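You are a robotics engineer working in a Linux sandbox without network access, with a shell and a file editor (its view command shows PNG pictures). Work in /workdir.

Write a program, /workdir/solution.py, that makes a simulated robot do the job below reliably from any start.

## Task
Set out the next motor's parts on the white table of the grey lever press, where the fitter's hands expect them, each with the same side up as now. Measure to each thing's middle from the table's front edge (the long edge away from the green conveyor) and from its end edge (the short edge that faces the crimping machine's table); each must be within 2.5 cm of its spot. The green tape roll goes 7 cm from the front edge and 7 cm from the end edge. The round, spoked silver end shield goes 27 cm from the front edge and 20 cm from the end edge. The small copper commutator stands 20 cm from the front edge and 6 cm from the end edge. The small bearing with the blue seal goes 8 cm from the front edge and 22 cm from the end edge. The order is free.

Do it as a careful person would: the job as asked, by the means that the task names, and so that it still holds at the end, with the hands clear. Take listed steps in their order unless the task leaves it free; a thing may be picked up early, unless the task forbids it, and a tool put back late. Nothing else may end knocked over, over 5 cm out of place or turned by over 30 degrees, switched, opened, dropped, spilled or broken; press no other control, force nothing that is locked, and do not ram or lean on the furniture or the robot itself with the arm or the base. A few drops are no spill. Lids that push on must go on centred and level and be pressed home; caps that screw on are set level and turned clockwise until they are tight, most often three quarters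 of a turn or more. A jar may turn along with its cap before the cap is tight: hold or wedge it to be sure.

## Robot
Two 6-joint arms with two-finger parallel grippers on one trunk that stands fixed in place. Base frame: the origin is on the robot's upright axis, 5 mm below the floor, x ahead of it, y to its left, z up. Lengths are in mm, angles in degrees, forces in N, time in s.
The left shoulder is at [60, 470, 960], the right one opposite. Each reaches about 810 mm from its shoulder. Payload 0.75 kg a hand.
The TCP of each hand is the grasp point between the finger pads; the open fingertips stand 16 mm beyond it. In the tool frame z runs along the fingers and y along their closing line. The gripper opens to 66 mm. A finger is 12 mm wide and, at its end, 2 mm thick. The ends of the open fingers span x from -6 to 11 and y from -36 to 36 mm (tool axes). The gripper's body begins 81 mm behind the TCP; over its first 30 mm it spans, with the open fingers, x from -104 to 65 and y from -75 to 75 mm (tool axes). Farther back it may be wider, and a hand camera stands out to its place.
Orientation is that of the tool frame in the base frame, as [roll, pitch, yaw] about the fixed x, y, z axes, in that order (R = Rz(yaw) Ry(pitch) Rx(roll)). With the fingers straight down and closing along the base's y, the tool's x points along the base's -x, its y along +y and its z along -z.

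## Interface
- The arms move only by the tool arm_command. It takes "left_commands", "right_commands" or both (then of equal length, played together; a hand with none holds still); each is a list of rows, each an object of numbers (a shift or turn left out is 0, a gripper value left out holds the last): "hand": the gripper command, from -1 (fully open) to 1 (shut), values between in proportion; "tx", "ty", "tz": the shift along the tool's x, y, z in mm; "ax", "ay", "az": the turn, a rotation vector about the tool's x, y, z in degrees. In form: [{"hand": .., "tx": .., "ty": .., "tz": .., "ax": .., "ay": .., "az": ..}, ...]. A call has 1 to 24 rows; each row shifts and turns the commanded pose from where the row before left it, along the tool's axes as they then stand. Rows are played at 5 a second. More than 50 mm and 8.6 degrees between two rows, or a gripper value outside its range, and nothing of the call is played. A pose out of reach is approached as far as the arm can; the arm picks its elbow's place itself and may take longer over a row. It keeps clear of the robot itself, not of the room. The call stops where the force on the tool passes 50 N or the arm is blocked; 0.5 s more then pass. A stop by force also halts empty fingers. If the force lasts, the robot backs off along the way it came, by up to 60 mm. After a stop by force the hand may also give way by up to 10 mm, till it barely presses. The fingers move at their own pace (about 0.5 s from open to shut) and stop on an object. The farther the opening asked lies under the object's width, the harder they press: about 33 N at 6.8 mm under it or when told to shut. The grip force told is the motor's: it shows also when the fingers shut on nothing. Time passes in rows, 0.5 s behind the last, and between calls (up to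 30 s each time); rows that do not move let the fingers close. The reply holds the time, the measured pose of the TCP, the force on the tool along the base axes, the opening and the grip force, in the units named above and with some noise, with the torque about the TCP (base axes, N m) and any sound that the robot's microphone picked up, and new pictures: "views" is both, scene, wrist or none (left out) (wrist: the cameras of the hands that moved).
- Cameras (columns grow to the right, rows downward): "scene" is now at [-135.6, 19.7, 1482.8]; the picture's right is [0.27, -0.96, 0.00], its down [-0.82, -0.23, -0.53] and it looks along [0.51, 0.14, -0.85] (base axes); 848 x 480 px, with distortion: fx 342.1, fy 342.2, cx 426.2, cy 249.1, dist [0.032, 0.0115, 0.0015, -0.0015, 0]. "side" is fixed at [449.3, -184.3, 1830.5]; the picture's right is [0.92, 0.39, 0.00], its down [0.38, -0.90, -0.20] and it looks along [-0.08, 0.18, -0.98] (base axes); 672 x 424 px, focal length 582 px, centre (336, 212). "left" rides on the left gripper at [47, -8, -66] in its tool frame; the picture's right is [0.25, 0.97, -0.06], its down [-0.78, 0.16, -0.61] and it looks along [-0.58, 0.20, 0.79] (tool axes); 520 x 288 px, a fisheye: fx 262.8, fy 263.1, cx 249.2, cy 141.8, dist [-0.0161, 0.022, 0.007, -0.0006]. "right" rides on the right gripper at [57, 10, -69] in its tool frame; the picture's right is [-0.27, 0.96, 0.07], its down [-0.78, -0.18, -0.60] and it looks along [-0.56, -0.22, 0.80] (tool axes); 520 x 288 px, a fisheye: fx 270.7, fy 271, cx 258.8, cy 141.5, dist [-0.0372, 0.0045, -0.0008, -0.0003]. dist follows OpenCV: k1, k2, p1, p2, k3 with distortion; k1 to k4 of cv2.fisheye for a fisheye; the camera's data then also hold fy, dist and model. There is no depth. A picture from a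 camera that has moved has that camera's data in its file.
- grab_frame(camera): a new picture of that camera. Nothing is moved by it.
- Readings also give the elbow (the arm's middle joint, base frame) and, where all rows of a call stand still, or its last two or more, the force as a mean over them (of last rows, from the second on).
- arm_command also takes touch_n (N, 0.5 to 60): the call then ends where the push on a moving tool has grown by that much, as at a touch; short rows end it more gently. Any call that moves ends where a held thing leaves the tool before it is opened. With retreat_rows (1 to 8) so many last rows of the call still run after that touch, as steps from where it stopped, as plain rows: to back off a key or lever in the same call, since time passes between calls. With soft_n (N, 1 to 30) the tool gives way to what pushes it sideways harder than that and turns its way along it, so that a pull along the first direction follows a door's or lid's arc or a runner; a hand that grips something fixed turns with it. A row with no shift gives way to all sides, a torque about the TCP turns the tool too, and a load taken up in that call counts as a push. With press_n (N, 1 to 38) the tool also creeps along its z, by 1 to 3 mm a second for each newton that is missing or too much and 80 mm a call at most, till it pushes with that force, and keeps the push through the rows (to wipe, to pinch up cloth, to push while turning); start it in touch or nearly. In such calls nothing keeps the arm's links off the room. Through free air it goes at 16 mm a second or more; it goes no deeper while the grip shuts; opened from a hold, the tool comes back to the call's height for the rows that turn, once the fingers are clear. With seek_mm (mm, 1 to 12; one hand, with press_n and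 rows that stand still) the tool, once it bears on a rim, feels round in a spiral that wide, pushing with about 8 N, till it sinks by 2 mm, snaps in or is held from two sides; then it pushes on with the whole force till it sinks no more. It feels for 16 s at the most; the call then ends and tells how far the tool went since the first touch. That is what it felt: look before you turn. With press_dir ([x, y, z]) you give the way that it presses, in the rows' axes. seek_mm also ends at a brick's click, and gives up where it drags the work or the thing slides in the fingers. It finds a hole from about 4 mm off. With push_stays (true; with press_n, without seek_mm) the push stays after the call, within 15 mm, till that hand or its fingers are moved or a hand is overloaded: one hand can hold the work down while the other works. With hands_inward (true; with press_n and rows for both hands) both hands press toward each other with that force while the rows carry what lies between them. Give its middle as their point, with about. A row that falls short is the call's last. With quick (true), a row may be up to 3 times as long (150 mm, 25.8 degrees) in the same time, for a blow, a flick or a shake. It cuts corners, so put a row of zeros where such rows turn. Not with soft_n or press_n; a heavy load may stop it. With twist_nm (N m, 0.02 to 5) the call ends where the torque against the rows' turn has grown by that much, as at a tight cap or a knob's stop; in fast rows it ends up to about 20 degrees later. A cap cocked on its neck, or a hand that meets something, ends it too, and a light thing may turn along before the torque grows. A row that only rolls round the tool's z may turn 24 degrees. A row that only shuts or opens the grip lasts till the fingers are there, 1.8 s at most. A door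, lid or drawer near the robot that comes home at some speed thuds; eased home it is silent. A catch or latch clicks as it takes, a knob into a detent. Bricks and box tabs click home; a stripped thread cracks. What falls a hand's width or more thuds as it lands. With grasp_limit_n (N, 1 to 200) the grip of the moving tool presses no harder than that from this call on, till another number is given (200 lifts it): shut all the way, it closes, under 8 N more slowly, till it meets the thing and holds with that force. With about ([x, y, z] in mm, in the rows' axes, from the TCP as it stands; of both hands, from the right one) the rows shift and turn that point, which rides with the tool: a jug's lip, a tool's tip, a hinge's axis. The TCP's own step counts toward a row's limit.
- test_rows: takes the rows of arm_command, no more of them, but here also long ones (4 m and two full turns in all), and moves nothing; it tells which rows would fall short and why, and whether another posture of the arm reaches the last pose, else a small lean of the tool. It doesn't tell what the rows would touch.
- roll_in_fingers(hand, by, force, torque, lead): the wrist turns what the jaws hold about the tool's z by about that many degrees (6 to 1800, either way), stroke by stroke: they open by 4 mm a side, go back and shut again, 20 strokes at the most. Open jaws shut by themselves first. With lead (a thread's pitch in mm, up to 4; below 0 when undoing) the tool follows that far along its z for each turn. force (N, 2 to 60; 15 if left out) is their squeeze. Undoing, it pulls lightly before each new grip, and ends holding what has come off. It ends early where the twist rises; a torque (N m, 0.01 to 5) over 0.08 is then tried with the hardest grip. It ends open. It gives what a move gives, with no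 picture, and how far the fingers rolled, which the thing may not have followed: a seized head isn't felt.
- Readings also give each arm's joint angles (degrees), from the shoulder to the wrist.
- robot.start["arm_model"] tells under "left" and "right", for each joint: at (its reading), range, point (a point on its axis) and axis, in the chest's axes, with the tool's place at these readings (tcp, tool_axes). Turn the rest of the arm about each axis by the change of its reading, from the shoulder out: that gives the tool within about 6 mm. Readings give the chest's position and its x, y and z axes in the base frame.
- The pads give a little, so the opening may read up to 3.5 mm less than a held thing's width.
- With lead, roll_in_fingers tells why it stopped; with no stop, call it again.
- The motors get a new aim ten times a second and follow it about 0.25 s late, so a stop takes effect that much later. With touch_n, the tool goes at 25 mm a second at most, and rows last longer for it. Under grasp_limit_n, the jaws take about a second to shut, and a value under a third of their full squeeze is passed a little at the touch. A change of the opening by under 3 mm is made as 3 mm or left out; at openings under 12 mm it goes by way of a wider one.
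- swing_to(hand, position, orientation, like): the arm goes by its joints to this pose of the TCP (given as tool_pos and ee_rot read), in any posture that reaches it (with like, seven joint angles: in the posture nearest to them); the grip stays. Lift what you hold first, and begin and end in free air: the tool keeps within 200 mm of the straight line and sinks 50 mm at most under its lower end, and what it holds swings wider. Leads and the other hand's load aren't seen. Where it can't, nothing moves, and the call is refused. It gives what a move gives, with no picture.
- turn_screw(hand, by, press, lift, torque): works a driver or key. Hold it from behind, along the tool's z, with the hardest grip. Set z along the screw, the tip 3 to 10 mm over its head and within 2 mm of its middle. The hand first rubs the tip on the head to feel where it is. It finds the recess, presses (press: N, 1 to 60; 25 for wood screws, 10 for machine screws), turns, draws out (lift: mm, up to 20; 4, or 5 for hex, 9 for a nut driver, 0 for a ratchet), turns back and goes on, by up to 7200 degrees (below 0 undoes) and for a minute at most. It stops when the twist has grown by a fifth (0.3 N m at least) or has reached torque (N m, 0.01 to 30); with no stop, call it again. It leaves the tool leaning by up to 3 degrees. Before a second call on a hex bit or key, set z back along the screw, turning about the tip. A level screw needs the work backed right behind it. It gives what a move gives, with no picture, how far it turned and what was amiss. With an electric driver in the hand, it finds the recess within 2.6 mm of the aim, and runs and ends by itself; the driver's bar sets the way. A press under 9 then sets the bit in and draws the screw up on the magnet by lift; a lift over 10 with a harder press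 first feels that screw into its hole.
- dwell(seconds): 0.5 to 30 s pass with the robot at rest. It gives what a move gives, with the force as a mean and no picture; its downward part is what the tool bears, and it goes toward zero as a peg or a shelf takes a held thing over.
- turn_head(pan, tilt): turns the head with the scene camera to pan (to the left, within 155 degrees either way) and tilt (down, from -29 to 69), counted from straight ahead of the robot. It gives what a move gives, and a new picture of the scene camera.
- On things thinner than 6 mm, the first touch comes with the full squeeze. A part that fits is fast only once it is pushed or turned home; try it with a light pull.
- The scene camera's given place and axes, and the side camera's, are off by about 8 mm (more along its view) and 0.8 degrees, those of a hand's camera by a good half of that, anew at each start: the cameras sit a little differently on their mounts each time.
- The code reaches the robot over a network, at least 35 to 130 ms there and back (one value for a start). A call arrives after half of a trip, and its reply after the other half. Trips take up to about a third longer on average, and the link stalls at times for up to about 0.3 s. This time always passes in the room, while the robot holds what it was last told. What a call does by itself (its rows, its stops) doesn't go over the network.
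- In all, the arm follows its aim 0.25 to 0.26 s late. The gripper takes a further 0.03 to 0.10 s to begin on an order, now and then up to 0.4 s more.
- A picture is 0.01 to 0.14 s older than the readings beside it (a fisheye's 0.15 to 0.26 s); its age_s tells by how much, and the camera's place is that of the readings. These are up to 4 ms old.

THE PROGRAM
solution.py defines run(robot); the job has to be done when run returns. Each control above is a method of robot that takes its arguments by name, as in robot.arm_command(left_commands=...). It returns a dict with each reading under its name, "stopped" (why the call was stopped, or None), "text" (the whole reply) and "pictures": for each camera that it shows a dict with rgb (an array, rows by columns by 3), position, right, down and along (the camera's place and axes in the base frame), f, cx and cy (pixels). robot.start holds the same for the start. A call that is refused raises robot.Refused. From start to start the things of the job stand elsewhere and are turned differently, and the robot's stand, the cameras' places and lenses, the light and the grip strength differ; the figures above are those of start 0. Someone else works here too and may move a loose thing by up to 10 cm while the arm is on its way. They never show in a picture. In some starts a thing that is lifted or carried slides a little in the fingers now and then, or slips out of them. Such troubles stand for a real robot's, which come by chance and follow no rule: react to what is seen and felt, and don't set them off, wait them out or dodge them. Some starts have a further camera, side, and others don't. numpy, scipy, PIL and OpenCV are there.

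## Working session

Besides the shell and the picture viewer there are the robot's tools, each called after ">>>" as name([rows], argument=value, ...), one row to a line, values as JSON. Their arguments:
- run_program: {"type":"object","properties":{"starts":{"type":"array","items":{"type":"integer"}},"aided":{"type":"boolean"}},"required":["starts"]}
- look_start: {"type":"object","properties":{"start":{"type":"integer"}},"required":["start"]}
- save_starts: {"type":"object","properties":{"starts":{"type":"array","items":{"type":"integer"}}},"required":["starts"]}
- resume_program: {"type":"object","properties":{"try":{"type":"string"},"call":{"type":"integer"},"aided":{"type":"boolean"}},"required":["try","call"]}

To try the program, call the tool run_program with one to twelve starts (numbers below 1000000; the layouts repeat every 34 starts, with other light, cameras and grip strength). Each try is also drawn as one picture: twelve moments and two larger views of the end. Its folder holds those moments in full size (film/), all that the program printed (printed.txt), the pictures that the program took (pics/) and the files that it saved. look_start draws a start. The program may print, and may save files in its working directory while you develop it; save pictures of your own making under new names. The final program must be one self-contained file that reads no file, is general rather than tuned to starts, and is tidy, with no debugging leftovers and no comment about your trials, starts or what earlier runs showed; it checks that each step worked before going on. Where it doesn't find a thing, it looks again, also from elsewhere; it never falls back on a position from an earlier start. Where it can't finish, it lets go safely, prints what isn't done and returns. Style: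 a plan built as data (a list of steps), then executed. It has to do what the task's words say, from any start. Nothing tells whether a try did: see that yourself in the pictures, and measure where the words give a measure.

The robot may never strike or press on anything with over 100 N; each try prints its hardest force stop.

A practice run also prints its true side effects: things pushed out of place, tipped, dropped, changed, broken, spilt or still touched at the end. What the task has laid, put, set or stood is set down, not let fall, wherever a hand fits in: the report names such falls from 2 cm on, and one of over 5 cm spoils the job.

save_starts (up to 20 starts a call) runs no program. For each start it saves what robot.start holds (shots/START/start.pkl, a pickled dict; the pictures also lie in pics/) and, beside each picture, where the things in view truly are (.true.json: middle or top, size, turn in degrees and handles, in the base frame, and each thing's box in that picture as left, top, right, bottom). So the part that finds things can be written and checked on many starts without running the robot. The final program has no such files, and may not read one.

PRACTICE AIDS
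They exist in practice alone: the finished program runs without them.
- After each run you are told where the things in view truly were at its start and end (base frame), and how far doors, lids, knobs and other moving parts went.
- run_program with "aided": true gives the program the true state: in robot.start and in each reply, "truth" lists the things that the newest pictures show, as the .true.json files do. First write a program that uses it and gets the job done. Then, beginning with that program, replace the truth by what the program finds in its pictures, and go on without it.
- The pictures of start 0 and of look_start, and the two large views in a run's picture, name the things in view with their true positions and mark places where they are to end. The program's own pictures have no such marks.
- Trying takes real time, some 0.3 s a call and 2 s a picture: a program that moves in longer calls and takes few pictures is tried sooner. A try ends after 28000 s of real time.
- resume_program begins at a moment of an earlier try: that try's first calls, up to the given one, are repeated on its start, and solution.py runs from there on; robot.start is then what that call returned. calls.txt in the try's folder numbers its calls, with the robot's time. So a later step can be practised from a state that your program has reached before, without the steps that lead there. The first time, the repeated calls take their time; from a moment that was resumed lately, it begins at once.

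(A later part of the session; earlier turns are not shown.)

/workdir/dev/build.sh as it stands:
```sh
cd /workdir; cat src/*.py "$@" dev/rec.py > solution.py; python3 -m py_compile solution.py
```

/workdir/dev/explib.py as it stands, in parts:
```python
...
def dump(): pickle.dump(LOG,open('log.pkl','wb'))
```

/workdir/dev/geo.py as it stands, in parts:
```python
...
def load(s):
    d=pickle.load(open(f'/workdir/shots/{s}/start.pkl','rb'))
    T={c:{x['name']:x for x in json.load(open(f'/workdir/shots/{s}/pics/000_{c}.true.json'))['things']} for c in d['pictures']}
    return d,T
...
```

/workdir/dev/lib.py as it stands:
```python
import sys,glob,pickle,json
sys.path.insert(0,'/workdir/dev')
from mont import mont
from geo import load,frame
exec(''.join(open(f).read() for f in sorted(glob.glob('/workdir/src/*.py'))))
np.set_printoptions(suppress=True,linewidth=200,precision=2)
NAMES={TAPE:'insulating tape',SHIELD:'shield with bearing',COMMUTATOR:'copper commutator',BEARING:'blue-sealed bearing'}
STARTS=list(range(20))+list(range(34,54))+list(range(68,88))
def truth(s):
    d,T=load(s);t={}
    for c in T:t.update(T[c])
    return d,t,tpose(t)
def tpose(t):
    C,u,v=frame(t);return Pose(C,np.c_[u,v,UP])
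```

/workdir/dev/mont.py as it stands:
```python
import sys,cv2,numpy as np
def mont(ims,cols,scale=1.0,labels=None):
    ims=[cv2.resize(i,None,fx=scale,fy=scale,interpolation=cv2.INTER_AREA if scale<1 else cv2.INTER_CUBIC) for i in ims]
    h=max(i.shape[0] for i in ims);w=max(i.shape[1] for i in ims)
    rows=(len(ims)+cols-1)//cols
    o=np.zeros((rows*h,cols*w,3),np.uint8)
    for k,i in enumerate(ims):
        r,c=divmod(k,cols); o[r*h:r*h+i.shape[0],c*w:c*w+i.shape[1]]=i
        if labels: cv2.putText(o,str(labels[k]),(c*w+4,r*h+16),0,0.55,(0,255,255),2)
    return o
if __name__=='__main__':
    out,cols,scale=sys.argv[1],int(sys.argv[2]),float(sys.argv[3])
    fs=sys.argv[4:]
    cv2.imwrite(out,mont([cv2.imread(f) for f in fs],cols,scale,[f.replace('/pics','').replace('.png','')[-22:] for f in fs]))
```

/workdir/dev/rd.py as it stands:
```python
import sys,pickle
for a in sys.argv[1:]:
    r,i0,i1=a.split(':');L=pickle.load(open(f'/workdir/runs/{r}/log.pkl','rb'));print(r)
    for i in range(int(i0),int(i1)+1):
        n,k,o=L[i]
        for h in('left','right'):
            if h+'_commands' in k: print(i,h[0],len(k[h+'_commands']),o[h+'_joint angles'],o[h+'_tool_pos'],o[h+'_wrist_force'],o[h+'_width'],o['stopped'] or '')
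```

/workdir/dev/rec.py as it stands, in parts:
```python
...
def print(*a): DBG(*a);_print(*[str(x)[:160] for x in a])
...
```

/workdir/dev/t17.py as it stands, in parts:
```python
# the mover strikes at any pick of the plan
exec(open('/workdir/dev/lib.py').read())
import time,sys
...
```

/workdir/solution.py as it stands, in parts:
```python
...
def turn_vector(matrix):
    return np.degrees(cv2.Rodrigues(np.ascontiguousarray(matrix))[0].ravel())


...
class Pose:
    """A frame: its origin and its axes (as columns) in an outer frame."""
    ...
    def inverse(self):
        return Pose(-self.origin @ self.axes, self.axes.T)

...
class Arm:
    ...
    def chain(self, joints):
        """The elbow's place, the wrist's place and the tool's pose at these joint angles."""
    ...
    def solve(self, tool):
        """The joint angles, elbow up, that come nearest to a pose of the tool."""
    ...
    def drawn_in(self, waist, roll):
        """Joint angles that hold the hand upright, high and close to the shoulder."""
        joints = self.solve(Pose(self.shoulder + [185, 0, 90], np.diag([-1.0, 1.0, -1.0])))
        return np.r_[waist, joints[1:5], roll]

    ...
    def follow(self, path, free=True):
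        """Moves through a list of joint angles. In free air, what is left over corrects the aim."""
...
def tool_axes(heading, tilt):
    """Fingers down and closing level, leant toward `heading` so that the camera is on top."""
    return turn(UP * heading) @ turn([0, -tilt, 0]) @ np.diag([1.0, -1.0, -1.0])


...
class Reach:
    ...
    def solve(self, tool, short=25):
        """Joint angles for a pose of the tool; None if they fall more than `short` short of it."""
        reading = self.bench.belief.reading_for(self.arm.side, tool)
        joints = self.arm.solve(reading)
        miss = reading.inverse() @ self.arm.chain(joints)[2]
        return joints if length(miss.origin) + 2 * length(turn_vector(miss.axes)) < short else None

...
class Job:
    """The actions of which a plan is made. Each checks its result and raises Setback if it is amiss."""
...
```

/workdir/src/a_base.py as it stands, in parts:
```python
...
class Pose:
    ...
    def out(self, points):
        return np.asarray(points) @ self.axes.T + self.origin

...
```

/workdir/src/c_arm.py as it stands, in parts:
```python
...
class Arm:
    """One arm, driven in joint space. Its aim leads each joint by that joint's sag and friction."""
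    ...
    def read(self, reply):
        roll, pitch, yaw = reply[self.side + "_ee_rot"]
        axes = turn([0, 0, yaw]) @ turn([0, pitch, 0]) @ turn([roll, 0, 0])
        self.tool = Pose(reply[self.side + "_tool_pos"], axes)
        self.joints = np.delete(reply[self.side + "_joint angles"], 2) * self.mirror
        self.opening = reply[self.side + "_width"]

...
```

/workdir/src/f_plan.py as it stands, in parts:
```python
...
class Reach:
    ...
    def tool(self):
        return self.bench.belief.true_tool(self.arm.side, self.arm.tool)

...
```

```bash
cd /workdir && sh dev/build.sh && awk 'length>120{print FILENAME": "FNR}' src/*.py; cat dev/score.py dev/stats.py
```

```text
# stdin lines: start tablex tabley yaw  tape(x y) shield(x y) comm(x y) bearing(x y)
import sys,numpy as np
G=np.array([(70,70),(200,270),(60,200),(220,80)])
for l in sys.stdin:
    a=np.array(l.split(),float)
    if not len(a): continue
    y=np.radians(a[3]);R=np.array([[np.cos(y),-np.sin(y)],[np.sin(y),np.cos(y)]])
    e=(a[4:].reshape(4,2)-a[1:3])@R+[180,200]-G
    print(int(a[0]),np.linalg.norm(e,axis=1).round(1),e.round().astype(int).tolist())
import sys,glob,re,numpy as np,pickle
np.set_printoptions(suppress=True,linewidth=200,precision=1)
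rows=[]
num=lambda s:np.array(s.split(),float)
for d in sorted(sum((glob.glob(f'/workdir/runs/{a}') for a in sys.argv[1:]),[])):
    cur=None
    for l in open(d+'/dbg.txt'):
        m=re.match(r'\[(\d+)\] take (\w+) (\w).*tilt (\d+) tw (\S+) (\S+) miss \[(.*?)\]',l)
        if m: cur=dict(run=d.split('/')[-1],i=int(m[1]),arm=m[2],p=m[3],tilt=int(m[4]),miss=num(m[7]),w=[],depth=0,off=None);rows.append(cur)
        elif 'width' in l: cur['w'].append(float(l.split()[2]))
        elif 'depth' in l: cur['depth']=int(l.split()[2]);cur['z']=num(re.findall(r'\[(.*?)\]',l)[-1])[2]
        elif 'put off' in l: cur['off']=num(re.findall(r'\[(.*?)\]',l)[-1])
    L=pickle.load(open(d+'/log.pkl','rb'))
    F=[(np.linalg.norm(o[h+'_wrist_force']),i,o[h+'_wrist_force']) for i,(n,k,o) in enumerate(L) for h in('left','right') if h+'_wrist_force' in o]
    if max(F)[0]>35: print(d.split('/')[-1],'max force',max(F)[1:],'side' in L[0][2]['pictures'])
for p in 'tceb':
    R=[r for r in rows if r['p']==p];M=np.array([r['miss'] for r in R]);W=np.array([r['w'][0] for r in R if r['w']]);O=np.array([np.linalg.norm(r['off']) for r in R if r['off'] is not None]);Z=np.array([r['z'] for r in R if 'z' in r])
    print(p,len(R),'miss',M.mean(0),M.std(0),abs(M).max(0),'w',W.min(),W.max(),'off',O.mean().round(1),O.max().round(1),'z',Z.min(),Z.max())
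for r in rows:
    if np.linalg.norm(r['miss'])>4.5 or len(r['w'])<2 or abs(r['w'][0]-r['w'][1])>.6 or r['off'] is None or np.linalg.norm(r['off'])>8 or r['depth']>9 or (r['p']=='e' and r['w'][0]<39): print(*r.values())
```

>>> run_program(starts=[54,55,56,57,58,59,60,88,90,92,93,94])

```text
start 54: the program ran to its end; ended at 158 s after 94 calls; force stops 0; side effects: none; picture: runs/022_start54/film.png
truly, at the start (base frame, mm): insulating tape middle [253.0, 441.0, 797.0], turned -100.0 degrees; lever press table top [396.0, 398.0, 788.0], turned -2.0 degrees; shield with bearing middle [430.0, 314.0, 798.0], turned 88.0 degrees; copper commutator middle [371.0, 226.0, 799.0], turned -77.0 degrees; blue-sealed bearing middle [337.0, 367.0, 793.0], turned 133.0 degrees; press-fit bearing middle [430.0, 314.0, 812.0], slid to 0.0 (shut 0.0, open 9.0); lever press ram middle [666.0, 411.0, 1053.0], slid to -0.0 (shut 0.0, open 60.0); lever press lever middle [733.0, 497.0, 1256.0], turned to -0.0 degrees (shut 0.0, open 100.0)
truly, at the end (base frame, mm): insulating tape middle [284.0, 267.0, 797.0], turned -103.0 degrees; lever press table top [396.0, 398.0, 788.0], turned -2.0 degrees; shield with bearing middle [419.0, 465.0, 798.0], turned 111.0 degrees; copper commutator middle [278.0, 401.0, 799.0], turned -149.0 degrees; blue-sealed bearing middle [434.0, 277.0, 793.0], turned 128.0 degrees; press-fit bearing middle [419.0, 465.0, 812.0], slid to 0.0 (shut 0.0, open 9.0); lever press ram middle [666.0, 411.0, 1053.0], slid to -0.0 (shut 0.0, open 60.0)
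truly, parts that move: press-fit bearing slides from 0 (shut) to 9 (open) mm: 0 at the start, 0 to 0 on the way, 0 at the end; lever press ram slides from 0 (shut) to 60 (open) mm: -0 at the start, -0 to -0 on the way, -0 at the end; lever press lever turns from 0 (shut) to 100 (open) degrees: -0 at the start, -0 to -0 on the way, -0 at the end

start 55: the program ran to its end; ended at 174 s after 101 calls; force stops 0; side effects: none; picture: runs/022_start55/film.png
truly, at the start (base frame, mm): insulating tape middle [308.0, 452.0, 788.0], turned 97.0 degrees; lever press table top [389.0, 387.0, 779.0], turned -6.0 degrees; shield with bearing middle [499.0, 297.0, 789.0], turned -95.0 degrees; copper commutator middle [382.0, 286.0, 789.0], turned -63.0 degrees; blue-sealed bearing middle [416.0, 355.0, 784.0], turned 153.0 degrees; press-fit bearing middle [499.0, 297.0, 803.0], slid to 0.0 (shut 0.0, open 9.0); lever press ram middle [660.0, 381.0, 1044.0], slid to -0.0 (shut 0.0, open 60.0)
truly, at the end (base frame, mm): insulating tape middle [264.0, 265.0, 788.0], turned 80.0 degrees; lever press table top [389.0, 387.0, 779.0], turned -6.0 degrees; shield with bearing middle [417.0, 456.0, 789.0], turned -103.0 degrees; copper commutator middle [270.0, 401.0, 789.0], turned -61.0 degrees; blue-sealed bearing middle [418.0, 264.0, 784.0], turned 140.0 degrees; press-fit bearing middle [417.0, 456.0, 803.0], slid to 0.0 (shut 0.0, open 9.0); lever press ram middle [660.0, 381.0, 1044.0], slid to -0.0 (shut 0.0, open 60.0)
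truly, parts that move: press-fit bearing slides from 0 (shut) to 9 (open) mm: 0 at the start, 0 to 0 on the way, 0 at the end; lever press ram slides from 0 (shut) to 60 (open) mm: -0 at the start, -0 to -0 on the way, -0 at the end
Planning anew: the tape roll is not where it should be

start 56: the program ran to its end; ended at 180 s after 94 calls; force stops 0; side effects: none; picture: runs/022_start56/film.png
truly, at the start (base frame, mm): insulating tape middle [420.0, 552.0, 798.0], turned -31.0 degrees; lever press table top [397.0, 396.0, 789.0], turned -2.0 degrees; shield with bearing middle [446.0, 363.0, 799.0], turned -92.0 degrees; copper commutator middle [491.0, 275.0, 799.0], turned -3.0 degrees; blue-sealed bearing middle [337.0, 387.0, 794.0], turned 14.0 degrees; press-fit bearing middle [446.0, 363.0, 813.0], slid to 0.0 (shut 0.0, open 9.0); lever press ram middle [668.0, 409.0, 1054.0], slid to -0.0 (shut 0.0, open 60.0); lever press lever middle [734.0, 495.0, 1257.0], turned to -0.0 degrees (shut 0.0, open 100.0)
truly, at the end (base frame, mm): insulating tape middle [286.0, 257.0, 798.0], turned -48.0 degrees; lever press table top [397.0, 396.0, 789.0], turned -2.0 degrees; shield with bearing middle [416.0, 463.0, 799.0], turned -79.0 degrees; copper commutator middle [277.0, 401.0, 799.0], turned 28.0 degrees; blue-sealed bearing middle [438.0, 270.0, 794.0], turned 4.0 degrees; press-fit bearing middle [416.0, 463.0, 813.0], slid to 0.0 (shut 0.0, open 9.0); lever press ram middle [668.0, 409.0, 1054.0], slid to -0.0 (shut 0.0, open 60.0)
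truly, parts that move: press-fit bearing slides from 0 (shut) to 9 (open) mm: 0 at the start, 0 to 0 on the way, 0 at the end; lever press ram slides from 0 (shut) to 60 (open) mm: -0 at the start, -0 to -0 on the way, -0 at the end; lever press lever turns from 0 (shut) to 100 (open) degrees: -0 at the start, -0 to -0 on the way, -0 at the end

start 57: the program ran to its end; ended at 289 s after 181 calls; force stops 0; side effects: none; picture: runs/022_start57/film.png
truly, at the start (base frame, mm): insulating tape middle [503.0, -345.0, 786.0], turned -2.0 degrees; lever press table top [387.0, -339.0, 777.0], turned -91.0 degrees; shield with bearing middle [326.0, -459.0, 787.0], turned 179.0 degrees; copper commutator middle [280.0, -345.0, 788.0], turned -8.0 degrees; blue-sealed bearing middle [371.0, -328.0, 782.0], turned 74.0 degrees; lever press ram middle [404.0, -609.0, 1042.0], slid to -0.0 (shut 0.0, open 60.0); press-fit bearing middle [326.0, -459.0, 801.0], slid to 0.0 (shut 0.0, open 9.0); lever press lever middle [490.0, -675.0, 1245.0], turned to -0.0 degrees (shut 0.0, open 100.0)
truly, at the end (base frame, mm): insulating tape middle [265.0, -225.0, 786.0], turned 2.0 degrees; lever press table top [387.0, -339.0, 777.0], turned -91.0 degrees; shield with bearing middle [459.0, -362.0, 787.0], turned -162.0 degrees; copper commutator middle [392.0, -220.0, 788.0], turned 1.0 degrees; blue-sealed bearing middle [263.0, -387.0, 782.0], turned 100.0 degrees; lever press ram middle [404.0, -609.0, 1042.0], slid to -0.0 (shut 0.0, open 60.0); press-fit bearing middle [459.0, -362.0, 801.0], slid to 0.0 (shut 0.0, open 9.0); lever press lever middle [490.0, -675.0, 1245.0], turned to -0.0 degrees (shut 0.0, open 100.0)
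truly, parts that move: lever press ram slides from 0 (shut) to 60 (open) mm: -0 at the start, -0 to -0 on the way, -0 at the end; press-fit bearing slides from 0 (shut) to 9 (open) mm: 0 at the start, 0 to 0 on the way, 0 at the end; lever press lever turns from 0 (shut) to 100 (open) degrees: -0 at the start, -0 to -0 on the way, -0 at the end
Planning anew: the commutator is not in sight
Planning anew: the right arm did not arrive
Planning anew: the fingers did not get down round the commutator
Planning anew: the right arm did not arrive
Planning anew: the fingers did not get down round the commutator
Planning anew: the right arm did not arrive
Planning anew: the right arm did not arrive
Planning anew: the fingers did not get down round the commutator
Planning anew: the right arm did not arrive
Planning anew: the fingers did not get down round the commutator
Planning anew: the right arm did not arrive
Planning anew: the fingers did not get down round the commutator
Planning anew: the right arm did not arrive

start 58: the program ran to its end; ended at 175 s after 96 calls; force stops 0; side effects: none; picture: runs/022_start58/film.png
truly, at the start (base frame, mm): insulating tape middle [607.0, -314.0, 791.0], turned -103.0 degrees; lever press table top [453.0, -302.0, 782.0], turned -85.0 degrees; shield with bearing middle [421.0, -441.0, 792.0], turned -172.0 degrees; copper commutator middle [297.0, -341.0, 792.0], turned -155.0 degrees; blue-sealed bearing middle [418.0, -259.0, 787.0], turned -101.0 degrees; lever press ram middle [498.0, -569.0, 1048.0], slid to -0.0 (shut 0.0, open 60.0); press-fit bearing middle [421.0, -441.0, 807.0], slid to 0.0 (shut 0.0, open 9.0); lever press lever middle [592.0, -625.0, 1250.0], turned to -0.0 degrees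 (shut 0.0, open 100.0)
truly, at the end (base frame, mm): insulating tape middle [314.0, -199.0, 791.0], turned -102.0 degrees; lever press table top [453.0, -302.0, 782.0], turned -85.0 degrees; shield with bearing middle [528.0, -316.0, 792.0], turned -158.0 degrees; copper commutator middle [447.0, -183.0, 792.0], turned -151.0 degrees; blue-sealed bearing middle [338.0, -355.0, 787.0], turned -111.0 degrees; lever press ram middle [498.0, -569.0, 1048.0], slid to -0.0 (shut 0.0, open 60.0); press-fit bearing middle [528.0, -316.0, 807.0], slid to 0.0 (shut 0.0, open 9.0); lever press lever middle [592.0, -625.0, 1250.0], turned to -0.0 degrees (shut 0.0, open 100.0)
truly, parts that move: lever press ram slides from 0 (shut) to 60 (open) mm: -0 at the start, -0 to -0 on the way, -0 at the end; press-fit bearing slides from 0 (shut) to 9 (open) mm: 0 at the start, 0 to 0 on the way, 0 at the end; lever press lever turns from 0 (shut) to 100 (open) degrees: -0 at the start, -0 to -0 on the way, -0 at the end

start 59: the program ran to its end; ended at 242 s after 129 calls; force stops 0; side effects: none; picture: runs/022_start59/film.png
truly, at the start (base frame, mm): insulating tape middle [578.0, 188.0, 798.0], turned 49.0 degrees; lever press table top [559.0, 78.0, 788.0], turned -40.0 degrees; shield with bearing middle [564.0, -48.0, 798.0], turned -73.0 degrees; copper commutator middle [421.0, -32.0, 798.0], turned -124.0 degrees; blue-sealed bearing middle [438.0, 118.0, 793.0], turned -158.0 degrees; press-fit bearing middle [564.0, -48.0, 813.0], slid to 0.0 (shut 0.0, open 9.0); lever press ram middle [779.0, -80.0, 1054.0], slid to -0.0 (shut 0.0, open 60.0)
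truly, at the end (base frame, mm): insulating tape middle [393.0, 48.0, 798.0], turned 55.0 degrees; lever press table top [559.0, 78.0, 788.0], turned -40.0 degrees; shield with bearing middle [627.0, 116.0, 798.0], turned -64.0 degrees; copper commutator middle [470.0, 155.0, 798.0], turned -32.0 degrees; blue-sealed bearing middle [518.0, -43.0, 793.0], turned 121.0 degrees
truly, parts that move: press-fit bearing slides from 0 (shut) to 9 (open) mm: 0 at the start, 0 to 0 on the way, 0 at the end; lever press ram slides from 0 (shut) to 60 (open) mm: -0 at the start, -0 to -0 on the way, -0 at the end; lever press lever turns from 0 (shut) to 100 (open) degrees: -0 at the start, -0 to -0 on the way, -0 at the end

start 60: the program ran to its end; ended at 205 s after 114 calls; force stops 0; side effects: none; picture: runs/022_start60/film.png
truly, at the start (base frame, mm): insulating tape middle [619.0, 115.0, 783.0], turned -17.0 degrees; lever press table top [550.0, 24.0, 774.0], turned -48.0 degrees; shield with bearing middle [584.0, -12.0, 784.0], turned -138.0 degrees; copper commutator middle [448.0, -28.0, 785.0], turned -75.0 degrees; blue-sealed bearing middle [529.0, 91.0, 779.0], turned 20.0 degrees; press-fit bearing middle [584.0, -12.0, 798.0], slid to 0.0 (shut 0.0, open 9.0); lever press ram middle [747.0, -162.0, 1039.0], slid to -0.0 (shut 0.0, open 60.0)
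truly, at the end (base frame, mm): insulating tape middle [377.0, 13.0, 783.0], turned -23.0 degrees; lever press table top [550.0, 24.0, 774.0], turned -48.0 degrees; shield with bearing middle [618.0, 59.0, 784.0], turned -134.0 degrees; copper commutator middle [475.0, 115.0, 785.0], turned -64.0 degrees; blue-sealed bearing middle [490.0, -84.0, 779.0], turned -1.0 degrees
truly, parts that move: press-fit bearing slides from 0 (shut) to 9 (open) mm: 0 at the start, 0 to 0 on the way, 0 at the end; lever press ram slides from 0 (shut) to 60 (open) mm: -0 at the start, -0 to -0 on the way, -0 at the end
Planning anew: the left arm stopped: stopped in row 10 (left hand): the held thing left the tool; the commanded pose is now the measured one

start 88: the program ran to its end; ended at 175 s after 104 calls; force stops 0; side effects: none; picture: runs/022_start88/film.png
truly, at the start (base frame, mm): insulating tape middle [253.0, 441.0, 797.0], turned -100.0 degrees; lever press table top [396.0, 398.0, 788.0], turned -2.0 degrees; shield with bearing middle [430.0, 314.0, 798.0], turned 88.0 degrees; copper commutator middle [371.0, 226.0, 799.0], turned -77.0 degrees; blue-sealed bearing middle [337.0, 367.0, 793.0], turned 133.0 degrees; press-fit bearing middle [430.0, 314.0, 812.0], slid to 0.0 (shut 0.0, open 9.0); lever press ram middle [666.0, 411.0, 1053.0], slid to -0.0 (shut 0.0, open 60.0)
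truly, at the end (base frame, mm): insulating tape middle [282.0, 269.0, 797.0], turned -105.0 degrees; lever press table top [396.0, 398.0, 788.0], turned -2.0 degrees; shield with bearing middle [419.0, 470.0, 798.0], turned 81.0 degrees; copper commutator middle [280.0, 403.0, 799.0], turned -26.0 degrees; blue-sealed bearing middle [437.0, 275.0, 793.0], turned 110.0 degrees; press-fit bearing middle [419.0, 470.0, 812.0], slid to 0.0 (shut 0.0, open 9.0); lever press ram middle [666.0, 411.0, 1053.0], slid to -0.0 (shut 0.0, open 60.0)
truly, parts that move: press-fit bearing slides from 0 (shut) to 9 (open) mm: 0 at the start, 0 to 0 on the way, 0 at the end; lever press ram slides from 0 (shut) to 60 (open) mm: -0 at the start, -0 to -0 on the way, -0 at the end
Planning anew: the blue-sealed bearing is not in sight

start 90: the program ran to its end; ended at 195 s after 113 calls; force stops 0; side effects: none; picture: runs/022_start90/film.png
truly, at the start (base frame, mm): insulating tape middle [421.0, 552.0, 798.0], turned -31.0 degrees; lever press table top [397.0, 396.0, 789.0], turned -2.0 degrees; shield with bearing middle [446.0, 363.0, 799.0], turned -92.0 degrees; copper commutator middle [491.0, 275.0, 799.0], turned -3.0 degrees; blue-sealed bearing middle [337.0, 387.0, 794.0], turned 14.0 degrees; press-fit bearing middle [446.0, 363.0, 813.0], slid to 0.0 (shut 0.0, open 9.0); lever press ram middle [668.0, 409.0, 1054.0], slid to -0.0 (shut 0.0, open 60.0)
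truly, at the end (base frame, mm): insulating tape middle [283.0, 262.0, 798.0], turned -21.0 degrees; lever press table top [397.0, 396.0, 789.0], turned -2.0 degrees; shield with bearing middle [416.0, 465.0, 799.0], turned -85.0 degrees; copper commutator middle [273.0, 402.0, 799.0], turned 27.0 degrees; blue-sealed bearing middle [436.0, 273.0, 794.0], turned 4.0 degrees; press-fit bearing middle [416.0, 465.0, 813.0], slid to 0.0 (shut 0.0, open 9.0); lever press ram middle [668.0, 409.0, 1054.0], slid to -0.0 (shut 0.0, open 60.0)
truly, parts that move: press-fit bearing slides from 0 (shut) to 9 (open) mm: 0 at the start, 0 to 0 on the way, 0 at the end; lever press ram slides from 0 (shut) to 60 (open) mm: -0 at the start, -0 to -0 on the way, -0 at the end
Planning anew: the left arm stopped: stopped in row 5 (left hand): the held thing left the tool; the commanded pose is now the measured one

start 92: the program ran to its end; ended at 172 s after 96 calls; force stops 0; side effects: none; picture: runs/022_start92/film.png
truly, at the start (base frame, mm): insulating tape middle [607.0, -314.0, 791.0], turned -103.0 degrees; lever press table top [453.0, -302.0, 782.0], turned -85.0 degrees; shield with bearing middle [421.0, -441.0, 792.0], turned -172.0 degrees; copper commutator middle [297.0, -341.0, 792.0], turned -155.0 degrees; blue-sealed bearing middle [418.0, -259.0, 787.0], turned -101.0 degrees; press-fit bearing middle [421.0, -441.0, 807.0], slid to 0.0 (shut 0.0, open 9.0); lever press ram middle [498.0, -569.0, 1048.0], slid to -0.0 (shut 0.0, open 60.0); lever press lever middle [592.0, -625.0, 1250.0], turned to -0.0 degrees (shut 0.0, open 100.0)
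truly, at the end (base frame, mm): insulating tape middle [313.0, -198.0, 791.0], turned -100.0 degrees; lever press table top [453.0, -302.0, 782.0], turned -85.0 degrees; shield with bearing middle [527.0, -316.0, 792.0], turned -158.0 degrees; copper commutator middle [446.0, -181.0, 792.0], turned -147.0 degrees; blue-sealed bearing middle [340.0, -355.0, 787.0], turned -111.0 degrees; lever press ram middle [498.0, -569.0, 1048.0], slid to -0.0 (shut 0.0, open 60.0); press-fit bearing middle [527.0, -316.0, 807.0], slid to 0.0 (shut 0.0, open 9.0); lever press lever middle [592.0, -625.0, 1250.0], turned to -0.0 degrees (shut 0.0, open 100.0)
truly, parts that move: press-fit bearing slides from 0 (shut) to 9 (open) mm: 0 at the start, 0 to 0 on the way, 0 at the end; lever press ram slides from 0 (shut) to 60 (open) mm: -0 at the start, -0 to -0 on the way, -0 at the end; lever press lever turns from 0 (shut) to 100 (open) degrees: -0 at the start, -0 to -0 on the way, -0 at the end

start 93: the program ran to its end; ended at 227 s after 126 calls; force stops 0; side effects: none; picture: runs/022_start93/film.png
truly, at the start (base frame, mm): insulating tape middle [578.0, 188.0, 798.0], turned 49.0 degrees; lever press table top [559.0, 78.0, 788.0], turned -40.0 degrees; shield with bearing middle [564.0, -48.0, 798.0], turned -73.0 degrees; copper commutator middle [421.0, -32.0, 798.0], turned -124.0 degrees; blue-sealed bearing middle [438.0, 118.0, 793.0], turned -158.0 degrees; press-fit bearing middle [564.0, -48.0, 813.0], slid to 0.0 (shut 0.0, open 9.0); lever press ram middle [779.0, -80.0, 1054.0], slid to -0.0 (shut 0.0, open 60.0)
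truly, at the end (base frame, mm): insulating tape middle [394.0, 48.0, 798.0], turned 49.0 degrees; lever press table top [559.0, 78.0, 788.0], turned -40.0 degrees; shield with bearing middle [623.0, 118.0, 798.0], turned -53.0 degrees; copper commutator middle [470.0, 152.0, 798.0], turned -178.0 degrees; blue-sealed bearing middle [516.0, -41.0, 793.0], turned -87.0 degrees
truly, parts that move: press-fit bearing slides from 0 (shut) to 9 (open) mm: 0 at the start, 0 to 0 on the way, 0 at the end; lever press ram slides from 0 (shut) to 60 (open) mm: -0 at the start, -0 to -0 on the way, -0 at the end; lever press lever turns from 0 (shut) to 100 (open) degrees: -0 at the start, -0 to -0 on the way, -0 at the end

start 94: the program ran to its end; ended at 259 s after 134 calls; force stops 0; side effects: none; picture: runs/022_start94/film.png
truly, at the start (base frame, mm): insulating tape middle [619.0, 115.0, 783.0], turned -17.0 degrees; lever press table top [550.0, 24.0, 774.0], turned -48.0 degrees; shield with bearing middle [584.0, -13.0, 784.0], turned -138.0 degrees; copper commutator middle [448.0, -28.0, 785.0], turned -75.0 degrees; blue-sealed bearing middle [529.0, 91.0, 779.0], turned 20.0 degrees; press-fit bearing middle [584.0, -13.0, 798.0], slid to 0.0 (shut 0.0, open 9.0); lever press ram middle [747.0, -162.0, 1039.0], slid to -0.0 (shut 0.0, open 60.0)
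truly, at the end (base frame, mm): insulating tape middle [382.0, 18.0, 783.0], turned -31.0 degrees; lever press table top [550.0, 24.0, 774.0], turned -48.0 degrees; shield with bearing middle [624.0, 58.0, 784.0], turned -141.0 degrees; copper commutator middle [474.0, 115.0, 785.0], turned -50.0 degrees; blue-sealed bearing middle [490.0, -88.0, 779.0], turned -2.0 degrees
truly, parts that move: press-fit bearing slides from 0 (shut) to 9 (open) mm: 0 at the start, 0 to 0 on the way, 0 at the end; lever press ram slides from 0 (shut) to 60 (open) mm: -0 at the start, -0 to -0 on the way, -0 at the end
Planning anew: the commutator is not in sight
```

```bash
cd /workdir && python3 dev/score.py <<'E' | cut -d']' -f1
54 396 398 -2 284 267 419 465 278 401 434 277
55 389 387 -6 264 265 417 456 270 401 418 264
56 397 396 -2 286 257 416 463 277 401 438 270
57 387 -339 -91 265 -225 459 -362 392 -220 263 -387
58 453 -302 -85 314 -199 528 -316 447 -183 338 -355
59 559 78 -40 393 48 627 116 470 155 518 -43
60 550 24 -48 377 13 618 59 475 115 490 -84
88 396 398 -2 282 269 419 470 280 403 437 275
90 397 396 -2 283 262 416 465 273 402 436 273
92 453 -302 -85 313 -198 527 -316 446 -181 340 -355
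93 559 78 -40 394 48 623 118 470 152 516 -41
94 550 24 -48 382 18 624 58 474 115 490 -88
E
grep -v -E "depth" runs/022_start57/dbg.txt | sed -E 's/ m \[.*//; s/ T \[[^]]*\]//' | cut -c1-170 | sed -n '12,62p'
```

```text
54 [5.5 2.3 2.3 2.2
55 [4.7 1.7 1.5 1.8
56 [13.4  4.1  0.8  7. 
57 [ 6.3  3.   3.1 10.6
58 [4.7 3.5 4.5 2.9
59 [2.1 8.2 2.9 6.4
60 [6.4 4.  5.6 3.1
88 [3.  2.8 4.  5.5
90 [7.9 3.4 4.5 3.6
92 [5.8 2.5 3.8 4.1
93 [3.  3.8 4.3 3.7
94 [2.3 8.8 4.7 3.1
[33]    see right c[187.1  90.6]x1.045 e[301.7 137.6]x1.000 b[169.1 181.1]x1.001 err [-0.6  1.1 -1.1 -2.6 -1.5  3.6]
[36]    see right e[301.7 137.5]x1.000 err [-1.   0.6 -0.8 -2.5 -1.3  3.8]
[36] Planning anew: the commutator is not in sight
[39]    see scene t[67. 74.]x0.939 c[280.1  57.5]x1.045 e[301.7 137.6]x0.999 b[169.2 180.9]x1.001
[39] PLAN [('r', 'c', [60.0, 200.0]), ('r', 'e', [200.0, 270.0]), ('r', 'b', [220.0, 80.0])] 1.1
[41]    see right c[278.8  57.4]x1.049 b[168.1 180.7]x1.001 err [ 1.1  0.2  0.1  1.7 -0.9  4.6]
[43] Planning anew: the right arm did not arrive
[45]    see scene t[66.4 73.9]x0.933 c[279.   57.4]x1.049 e[300.8 137.5]x1.000 b[168.2 180.6]x1.001
[45] PLAN [('r', 'c', [60.0, 200.0]), ('r', 'e', [200.0, 270.0]), ('r', 'b', [220.0, 80.0])] 1.1
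[47]    see right t[66.3 73.7]x0.929 c[279.   57.5]x1.050 b[168.  180.6]x1.001 err [ 2.   1.3  0.4  2.  -0.2  4.1]
[50]    see right c[278.6  57.4]x1.050 err [ 2.3  0.2 -0.5  0.8 -0.1  4.1]
[53] take right commutator [278.6  57.4] tilt 8 tw 335 320 miss [-1.  -0.6 39.6]
[53] Planning anew: the fingers did not get down round the commutator
[54] Planning anew: the right arm did not arrive
[57]    see scene t[66.4 73.8]x0.928 c[278.7  57.4]x1.049 e[300.4 137.5]x1.000 b[168.  180.4]x1.000
[57] PLAN [('r', 'c', [60.0, 200.0]), ('r', 'e', [200.0, 270.0]), ('r', 'b', [220.0, 80.0])] 1.1
[59]    see right c[278.3  57.3]x1.049 b[167.7 180.4]x1.000 err [ 0.4  0.6  0.   1.8 -1.3  4.4]
[62]    see right c[278.2  57.3]x1.051 b[167.7 180.2]x1.000 err [ 0.2 -1.  -0.2  0.8 -0.9  4.9]
[65] take right commutator [278.2  57.3] tilt 15 tw 320 300 miss [-0.6 -0.9 36.4]
[65] Planning anew: the fingers did not get down round the commutator
[66] Planning anew: the right arm did not arrive
[69]    see scene t[66.3 73.7]x0.926 c[278.3  57.3]x1.051 e[300.1 137.2]x1.000 b[167.8 180.2]x1.000
[69] PLAN [('r', 'c', [60.0, 200.0]), ('r', 'e', [200.0, 270.0]), ('r', 'b', [220.0, 80.0])] 1.0
[71]    see right t[66.2 73.6]x0.926 c[278.3  57.3]x1.052 b[167.7 180.1]x0.999 err [ 0.1  0.9  0.2  1.5 -0.7  4.4]
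[73] Planning anew: the right arm did not arrive
[75]    see scene t[66.3 73.7]x0.925 c[278.4  57.3]x1.052 e[300.1 137.2]x1.000 b[167.8 180.1]x0.999
[75] PLAN [('r', 'c', [60.0, 200.0]), ('r', 'e', [200.0, 270.0]), ('r', 'b', [220.0, 80.0])] 1.1
[77]    see right t[66.3 73.5]x0.920 c[278.2  57.2]x1.052 err [2.4 1.5 0.8 2.  0.5 4.3]
[80]    see right c[278.   57.2]x1.051 err [2.7 0.1 0.1 1.1 0.3 4.3]
[83] take right commutator [278.   57.2] tilt 8 tw 354 345 miss [ 0.2 -0.3 48.9]
[83] Planning anew: the fingers did not get down round the commutator
[84] Planning anew: the right arm did not arrive
[87]    see scene t[66.3 73.5]x0.919 c[278.1  57.2]x1.051 e[299.8 137.2]x0.999 b[167.6 179.9]x0.999
[87] PLAN [('r', 'c', [60.0, 200.0]), ('r', 'e', [200.0, 270.0]), ('r', 'b', [220.0, 80.0])] 1.1
[89]    see right t[66.3 73.4]x0.917 c[278.   57.2]x1.052 err [3.  1.6 0.4 2.4 0.4 4. ]
[92]    see right c[277.9  57.2]x1.051 err [ 2.7  0.2 -0.1  1.3  0.3  4.2]
[95] take right commutator [277.9  57.2] tilt 0 tw 345 320 miss [-0.1 -0.1 17.8]
[95] Planning anew: the fingers did not get down round the commutator
[99]    see scene t[66.3 73.4]x0.916 c[277.9  57.2]x1.050 e[299.7 137.1]x0.999 b[167.5 179.8]x0.998
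[99] PLAN [('r', 'c', [60.0, 200.0]), ('r', 'e', [200.0, 270.0]), ('r', 'b', [220.0, 80.0])] 1.1
[101]    see right t[66.3 73.3]x0.914 c[277.9  57.1]x1.049 err [ 1.6  1.2  0.6  2.  -0.   4.5]
[103] Planning anew: the right arm did not arrive
[106]    see scene t[66.3 73.3]x0.914 c[277.9  57.1]x1.049 e[299.6 137. ]x0.999 b[167.5 179.7]x0.998
[106] PLAN [('r', 'c', [60.0, 200.0]), ('r', 'e', [200.0, 270.0]), ('r', 'b', [220.0, 80.0])] 1.1
[108]    see right t[66.3 73.3]x0.914 c[277.9  57.1]x1.049 b[167.5 179.7]x0.998 err [ 1.6  1.5  0.9  2.2 -0.1  4.3]
[111]    see right c[277.8  57.1]x1.049 err [ 1.5 -0.   0.2  1.1 -0.1  4.5]
[114] take right commutator [277.8  57.1] tilt 8 tw 335 320 miss [-0.7 -1.1 38.4]
[114] Planning anew: the fingers did not get down round the commutator
[115] Planning anew: the right arm did not arrive
[118]    see scene t[66.3 73.3]x0.913 c[277.8  57.1]x1.048 e[299.5 137. ]x0.998 b[167.5 179.7]x0.998
[118] PLAN [('r', 'c', [60.0, 200.0]), ('r', 'e', [200.0, 270.0]), ('r', 'b', [220.0, 80.0])] 1.1
```

```bash
cd /workdir && python3 dev/rd.py 022_start57:40:54 | cut -c1-150; grep -E "take " runs/022_start57/dbg.txt | tail -4 | cut -c1-120; python3 - <<'E'
import pickle
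L=pickle.load(open('/workdir/runs/022_start57/log.pkl','rb'))
for i in (43,53):
    t=L[i][2]['text'];print(i,[l for l in t.split('\n') if not l.startswith(('left_','right_','chest','head','time'))])
print(L[43][2].keys())
E
grep -E "^ *(43|52|53|65|83)[^0-9]" runs/022_start57/calls.txt | cut -c1-100; ls runs/022_start57/film
```

```text
022_start57
40 r 19 [21.1, -31.3, 0.0, 154.5, -15.3, 46.0, -122.3] [247.6, -438.3, 891.1] [-0.1, -2.1, 7.0] 66.0 
42 r 5 [18.3, -32.1, 0.0, 157.0, -12.0, 41.7, -152.5] [244.0, -438.4, 882.0] [8.3, 2.8, 1.2] 66.0 
43 r 6 [18.2, -32.0, 0.0, 158.0, -12.4, 39.8, -152.1] [244.7, -438.1, 878.9] [-2.6, 1.3, 8.3] 66.0 
44 r 8 [-0.8, -33.2, 0.0, 117.8, 0.7, 95.2, -153.1] [244.9, -470.2, 1072.0] [1.2, -0.8, -6.5] 66.0 
46 r 7 [16.0, -29.4, 0.0, 150.0, -7.2, 53.2, -148.8] [243.7, -438.0, 900.3] [1.0, -2.1, 7.4] 66.0 
48 r 3 [15.8, -26.9, 0.0, 151.7, -7.8, 49.5, -147.7] [242.9, -439.7, 885.8] [-0.4, 2.2, 7.5] 66.0 
49 r 6 [15.7, -17.4, 0.0, 156.4, -10.3, 35.4, -144.5] [243.3, -439.8, 839.8] [0.7, 1.6, 7.6] 66.0 
51 r 2 [15.7, -17.2, 0.0, 156.4, -10.3, 35.2, -144.5] [243.4, -439.8, 839.3] [-0.1, 0.7, 7.3] 50.0 
52 r 7 [15.1, -17.2, 0.0, 156.6, -9.0, 34.6, -145.6] [243.2, -438.7, 838.5] [3.1, 4.3, 5.5] 50.0 
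53 r 10 [15.0, -17.2, 0.0, 156.7, -8.5, 34.6, -146.7] [242.7, -438.4, 838.2] [5.0, 1.5, 2.4] 50.0 
54 r 8 [14.9, -32.4, 0.0, 145.7, -5.1, 60.1, -151.2] [245.9, -436.7, 928.6] [1.7, 1.4, -9.4] 50.0 
[114] take right commutator [277.8  57.1] tilt 8 tw 335 320 miss [-0.7 -1.1 38.4]
[126] take right commutator [277.6  57.1] tilt 0 tw 320 300 miss [ 0.1 -0.3  0.7]
[147] take right end shield [298.7 136.7] tilt 0 tw 320 320 miss [0.9 0.9 3.3]
[167] take right blue-sealed bearing [167.  179.5] tilt 8 tw 320 345 miss [0.3 1.2 1.3]
43 ["right hand out of reach, approached as far as the arm can: row 1 (row 1: the arm would meet the robot's body; short by 11.0 mm and 1.0 degrees)", "right joints allow a turn about the tool's z of: [320.0, -20.0]"]
53 ["right hand out of reach, approached as far as the arm can: row 3 (row 3: the arm would meet the robot's body; short by 5.0 mm and 0.0 degrees)", "right joints allow a turn about the tool's z of: [320.0, 0.0]"]
dict_keys(['stopped', 'text', 'time', 'left_tool_pos', 'left_ee_rot', 'left_wrist_force', 'left_ft_torque', 'left_width', 'left_grasp_force', 'left_joint angles', 'left_elbow', 'right_tool_pos', 'right_ee_rot', 'right_wrist_force', 'right_ft_torque', 'right_width', 'right_grasp_force', 'right_joint angles', 'right_elbow', 'right hand out of reach, approached as far as the arm can', "right joints allow a turn about the tool's z of", 'chest position', 'chest axes', 'head pan, tilt', 'pictures'])
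43 77.2 s arm_command
52 90.2 s arm_command
53 91.3 s arm_command
65 108.4 s arm_command
83 136.8 s arm_command
00_0s.png
01_18s.png
02_43s.png
03_65s.png
04_80s.png
05_98s.png
06_122s.png
07_143s.png
08_171s.png
09_200s.png
10_250s.png
11_289s.png
```

```bash
cd /workdir && cat > dev/t20.py <<'E'
exec(open('/workdir/dev/lib.py').read())
import re
class R: pass
d,t,TP=truth(0);R.start=d;A={h:Arm(R,h) for h in('left','right')}
for f in sorted(glob.glob('/workdir/runs/*/log.pkl')):
    if int(f.split('/')[3][:3])<9: continue
    L=pickle.load(open(f,'rb'))
    for i,(n,k,o) in enumerate(L):
        for key in o:
            if 'out of reach' in key:
                h=key.split()[0];a=A[h];a.read(o)
                back=a.tool.out([-88,0,-122])-a.shoulder;tip=a.tool.origin-a.shoulder
                print(f.split('/')[3],i,h[0],str(o[key])[:110].replace('the arm would meet','').replace(' degrees',''),'back',back.round(),'tcp',tip.round())
E
python3 dev/t20.py 2>&1 | cut -c1-200 | tail -40; grep -l test_rows dev/*.py; grep -h -m3 -A3 test_rows dev/e1.py dev/e2.py | head -20
```

```text
022_start57 43 r row 1 (row 1:  the robot's body; short by 11.0 mm and 1.0) back [66. 39. 11.] tcp [185.  32. -81.]
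022_start57 49 r row 4 (row 4:  the robot's body; short by 12.0 mm and 0.0) back [ 82.  56. -12.] tcp [ 183.   30. -120.]
022_start57 52 r row 2 (row 2:  the robot's body; short by 4.0 mm and 0.0) back [ 82.  56. -13.] tcp [ 183.   31. -122.]
022_start57 53 r row 3 (row 3:  the robot's body; short by 5.0 mm and 0.0) back [ 82.  55. -13.] tcp [ 183.   32. -122.]
022_start57 61 r row 4 (row 4:  the robot's body; short by 8.0 mm and 0.0) back [ 82.  92. -32.] tcp [ 185.   33. -124.]
022_start57 64 r row 2 (row 2:  the robot's body; short by 4.0 mm and 0.0) back [ 81.  91. -32.] tcp [ 185.   34. -125.]
022_start57 65 r row 3 (row 3:  the robot's body; short by 5.0 mm and 0.0) back [ 81.  91. -32.] tcp [ 185.   34. -125.]
022_start57 73 r row 1 (row 1:  the robot's body; short by 8.0 mm and 0.0) back [62. 61.  3.] tcp [184.  32. -81.]
022_start57 79 r row 4 (row 4:  the robot's body; short by 15.0 mm and 0.0) back [81. 21. -4.] tcp [ 184.   29. -113.]
022_start57 82 r row 2 (row 2:  the robot's body; short by 3.0 mm and 0.0) back [80. 21. -4.] tcp [ 182.   31. -114.]
022_start57 83 r row 3 (row 3:  the robot's body; short by 4.0 mm and 0.0) back [80. 20. -3.] tcp [ 183.   30. -112.]
022_start57 95 r row 2 (row 2:  the robot's body; short by 5.0 mm and 0.0) back [ 97.  37. -21.] tcp [ 184.   31. -143.]
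022_start57 103 r row 2 (row 2:  the robot's body; short by 16.0 mm and 0.0) back [68. 41.  8.] tcp [184.  31. -87.]
022_start57 110 r row 4 (row 4:  the robot's body; short by 11.0 mm and 0.0) back [ 85.  57. -13.] tcp [ 186.   30. -122.]
022_start57 113 r row 2 (row 2:  the robot's body; short by 5.0 mm and 0.0) back [ 84.  57. -14.] tcp [ 185.   30. -122.]
022_start57 114 r row 3 (row 3:  the robot's body; short by 4.0 mm and 0.0) back [ 83.  57. -13.] tcp [ 184.   31. -123.]
022_start57 172 r row 1 (row 1:  the robot's body; short by 4.0 mm and 1.0) back [104.  73. -43.] tcp [ 208.   90. -150.]
```

```bash
cd /workdir && cat > dev/e3.py <<'E'


def run(robot):
    import pickle
    job=Job(robot);out=[]
    for arm in job.arms: arm.follow([arm.drawn_in(arm.joints[0],arm.joints[5])])
    arm=job.arms[0]
    for twist in (354,335,320,300,270,240,210,180,150,120,90,60,40,25,6):
        j=arm.solve(Pose(arm.shoulder+[340,0,60],tool_axes(twist,0)));arm.follow([j])
        for tilt,h in product((0,15,30,46),(-180,-140,-100,-60,0,60)):
            a=arm.chain(arm.aim)[2];b=Pose(arm.shoulder+[400,0,h],tool_axes(twist,tilt));c=Pose(arm.shoulder+[100,0,h],b.axes)
            rows=[dict(zip(("tx","ty","tz","ax","ay","az"),np.r_[s.origin,turn_vector(s.axes)].tolist())) for s in (a.inverse()@b,b.inverse()@c)]
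            try:t=robot.test_rows(left_commands=rows)['text']
            except robot.Refused as e:t='REF '+str(e)
            out.append((twist,tilt,h,t))
    pickle.dump(out,open('probe.pkl','wb'))
E
cat src/*.py dev/e3.py > solution.py
```

```text
(no output)
```

>>> run_program(starts=[57], aided=true)

```text
start 57: the program ran to its end; ended at 62 s after 377 calls; force stops 0; side effects: none; picture: runs/023_start57/film.png
truly, at the start (base frame, mm): insulating tape middle [503.0, -345.0, 786.0], turned -2.0 degrees; lever press table top [387.0, -339.0, 777.0], turned -91.0 degrees; shield with bearing middle [326.0, -459.0, 787.0], turned 179.0 degrees; copper commutator middle [280.0, -345.0, 788.0], turned -8.0 degrees; blue-sealed bearing middle [371.0, -328.0, 782.0], turned 74.0 degrees; lever press ram middle [404.0, -609.0, 1042.0], slid to -0.0 (shut 0.0, open 60.0); press-fit bearing middle [326.0, -459.0, 801.0], slid to 0.0 (shut 0.0, open 9.0); lever press lever middle [490.0, -675.0, 1245.0], turned to -0.0 degrees (shut 0.0, open 100.0)
truly, at the end (base frame, mm): insulating tape middle [503.0, -345.0, 786.0], turned -2.0 degrees; lever press table top [387.0, -339.0, 777.0], turned -91.0 degrees; shield with bearing middle [326.0, -459.0, 787.0], turned 179.0 degrees; copper commutator middle [280.0, -345.0, 788.0], turned -8.0 degrees; blue-sealed bearing middle [371.0, -328.0, 782.0], turned 74.0 degrees; lever press ram middle [404.0, -609.0, 1042.0], slid to -0.0 (shut 0.0, open 60.0); press-fit bearing middle [326.0, -459.0, 801.0], slid to 0.0 (shut 0.0, open 9.0); lever press lever middle [490.0, -675.0, 1245.0], turned to -0.0 degrees (shut 0.0, open 100.0)
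truly, parts that move: lever press ram slides from 0 (shut) to 60 (open) mm: -0 at the start, -0 to -0 on the way, -0 at the end; press-fit bearing slides from 0 (shut) to 9 (open) mm: 0 at the start, 0 to 0 on the way, 0 at the end; lever press lever turns from 0 (shut) to 100 (open) degrees: -0 at the start, -0 to -0 on the way, -0 at the end
```

```bash
cd /workdir && cat src/*.py > solution.py; python3 - <<'E'
import pickle,glob
P=pickle.load(open(sorted(glob.glob('/workdir/runs/*/probe.pkl'))[-1],'rb'))
for p in P[::70]: print(p)
E
```

```text
(354, 0, -180, "left hand would fall short: row 2 (row 2: the arm would meet the robot's body; short by 115.0 mm and 0.0 degrees; no clear posture reaches the last pose from here)")
(320, 46, 0, "left hand would fall short: row 2 (row 2: the arm would meet the robot's body; short by 53.0 mm and 0.0 degrees; no clear posture reaches the last pose from here; it does with the tool turned by [2.0, 26.0, -15.0] degrees about the base axes)")
(240, 46, -100, "left hand would fall short: row 2 (row 2: the arm would meet the robot's body; short by 52.0 mm and 0.0 degrees; no clear posture reaches the last pose from here)")
(150, 46, -180, "left hand would fall short: row 2 (row 2: the arm would meet the robot's body; short by 52.0 mm and 0.0 degrees; no clear posture reaches the last pose from here)")
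(60, 30, 0, "left hand would fall short: row 2 (row 2: the arm would meet the robot's body; short by 18.0 mm and 0.0 degrees; no clear posture reaches the last pose from here; it does with the tool turned by [-13.0, 8.0, 0.0] degrees about the base axes)")
(6, 30, -100, "left hand would fall short: row 2 (row 2: the arm would meet the robot's body; short by 148.0 mm and 0.0 degrees; no clear posture reaches the last pose from here)")
```

```bash
cd /workdir && cat > dev/t21.py <<'E'
exec(open('/workdir/dev/lib.py').read())
import re
class R: pass
d,t,TP=truth(0);R.start=d;a=Arm(R,'left')
P=pickle.load(open('/workdir/runs/023_start57/probe.pkl','rb'));D={}
for tw,ti,h,t in P:
    m=re.search(r"row 2: (.*?); short by (\S+) mm",t)
    D[tw,ti,h]=(100+float(m[2]),'' if 'body' in m[1] else '*' ,'!' if 'row 1' in t else '') if m else (100,'','!' if 'row 1' in t else '')
if __name__=='__main__':
  print({re.search(r"row 2: (.*?);",t)[1] for *_,t in P if 'row 2:' in t})
  for tw in dict.fromkeys(p[0] for p in P):
    print(tw,' | '.join(' '.join('%d%s%s'%D[tw,ti,h] for h in (-180,-140,-100,-60,0,60)) for ti in (0,15,30,46)))
E
python3 dev/t21.py
```

```text
{"the arm would meet the robot's body", "the arm can't take that pose from this posture"}
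354 215 186 149 130 100 100 | 251 238 203 161 100 100 | 100! 269 254 220 162 106* | 100! 100! 100! 100! 199 148*
335 213 185 145 124 100 100 | 246 232 185 153 100 100 | 270 260 241 190 118 100 | 277 277 265 249 159 100
320 196 168 153 132 100 100 | 214 203 164 132 100 100 | 253 217 201 144 120 100 | 258 258 217 196 153 108
300 182 173 158 136 100 100 | 196 182 167 138 100 100 | 215 205 180 144 105 100 | 226 218 196 161 122 100
270 187 179 163 142 100 100 | 187 182 165 142 100 100 | 192 182 166 144 100 100 | 193 181 166 148 100 100
240 184 176 163 144 100 100 | 176 170 158 144 100 100 | 170 162 156 141 100 100 | 162 159 152 141 100 100
210 171 164 147 135 100 100 | 161 151 142 137 100 100 | 151 149 144 137 100 100 | 152 152 145 134 100 100!
180 172 156 126 118 100 100 | 147 131 122 120 100 100 | 133 134 127 121 100 100 | 136 136 129 119 100! 100!
150 173 162 146 133 100 100 | 161 151 141 134 100 100 | 151 151 143 134 100 100 | 152 152 144 132 100 100!
120 185 171 158 140 100 100 | 177 167 155 140 100 100 | 171 162 150 138 100 100 | 162 159 149 136 100 100
90 186 177 163 143 100 100 | 184 178 161 143 100 100 | 193 179 164 142 107 100 | 193 177 163 144 112 100
60 185 177 163 141 100 100 | 193 188 167 141 100 100 | 215 199 175 146 118 100 | 226 220 191 161 133 103
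40 194 170 156 133 100 100 | 214 200 167 135 100 100 | 253 219 201 158 118 100 | 258 258 220 197 155 111
25 208 178 143 126 100 100 | 243 227 188 146 100 100 | 269 257 236 194 118 100 | 276 276 263 246 159 100
6 214 184 145 129 100 100 | 250 234 202 161 100 100 | 100! 267 248 217 161 106* | 100! 100! 100! 100! 196 148*
```

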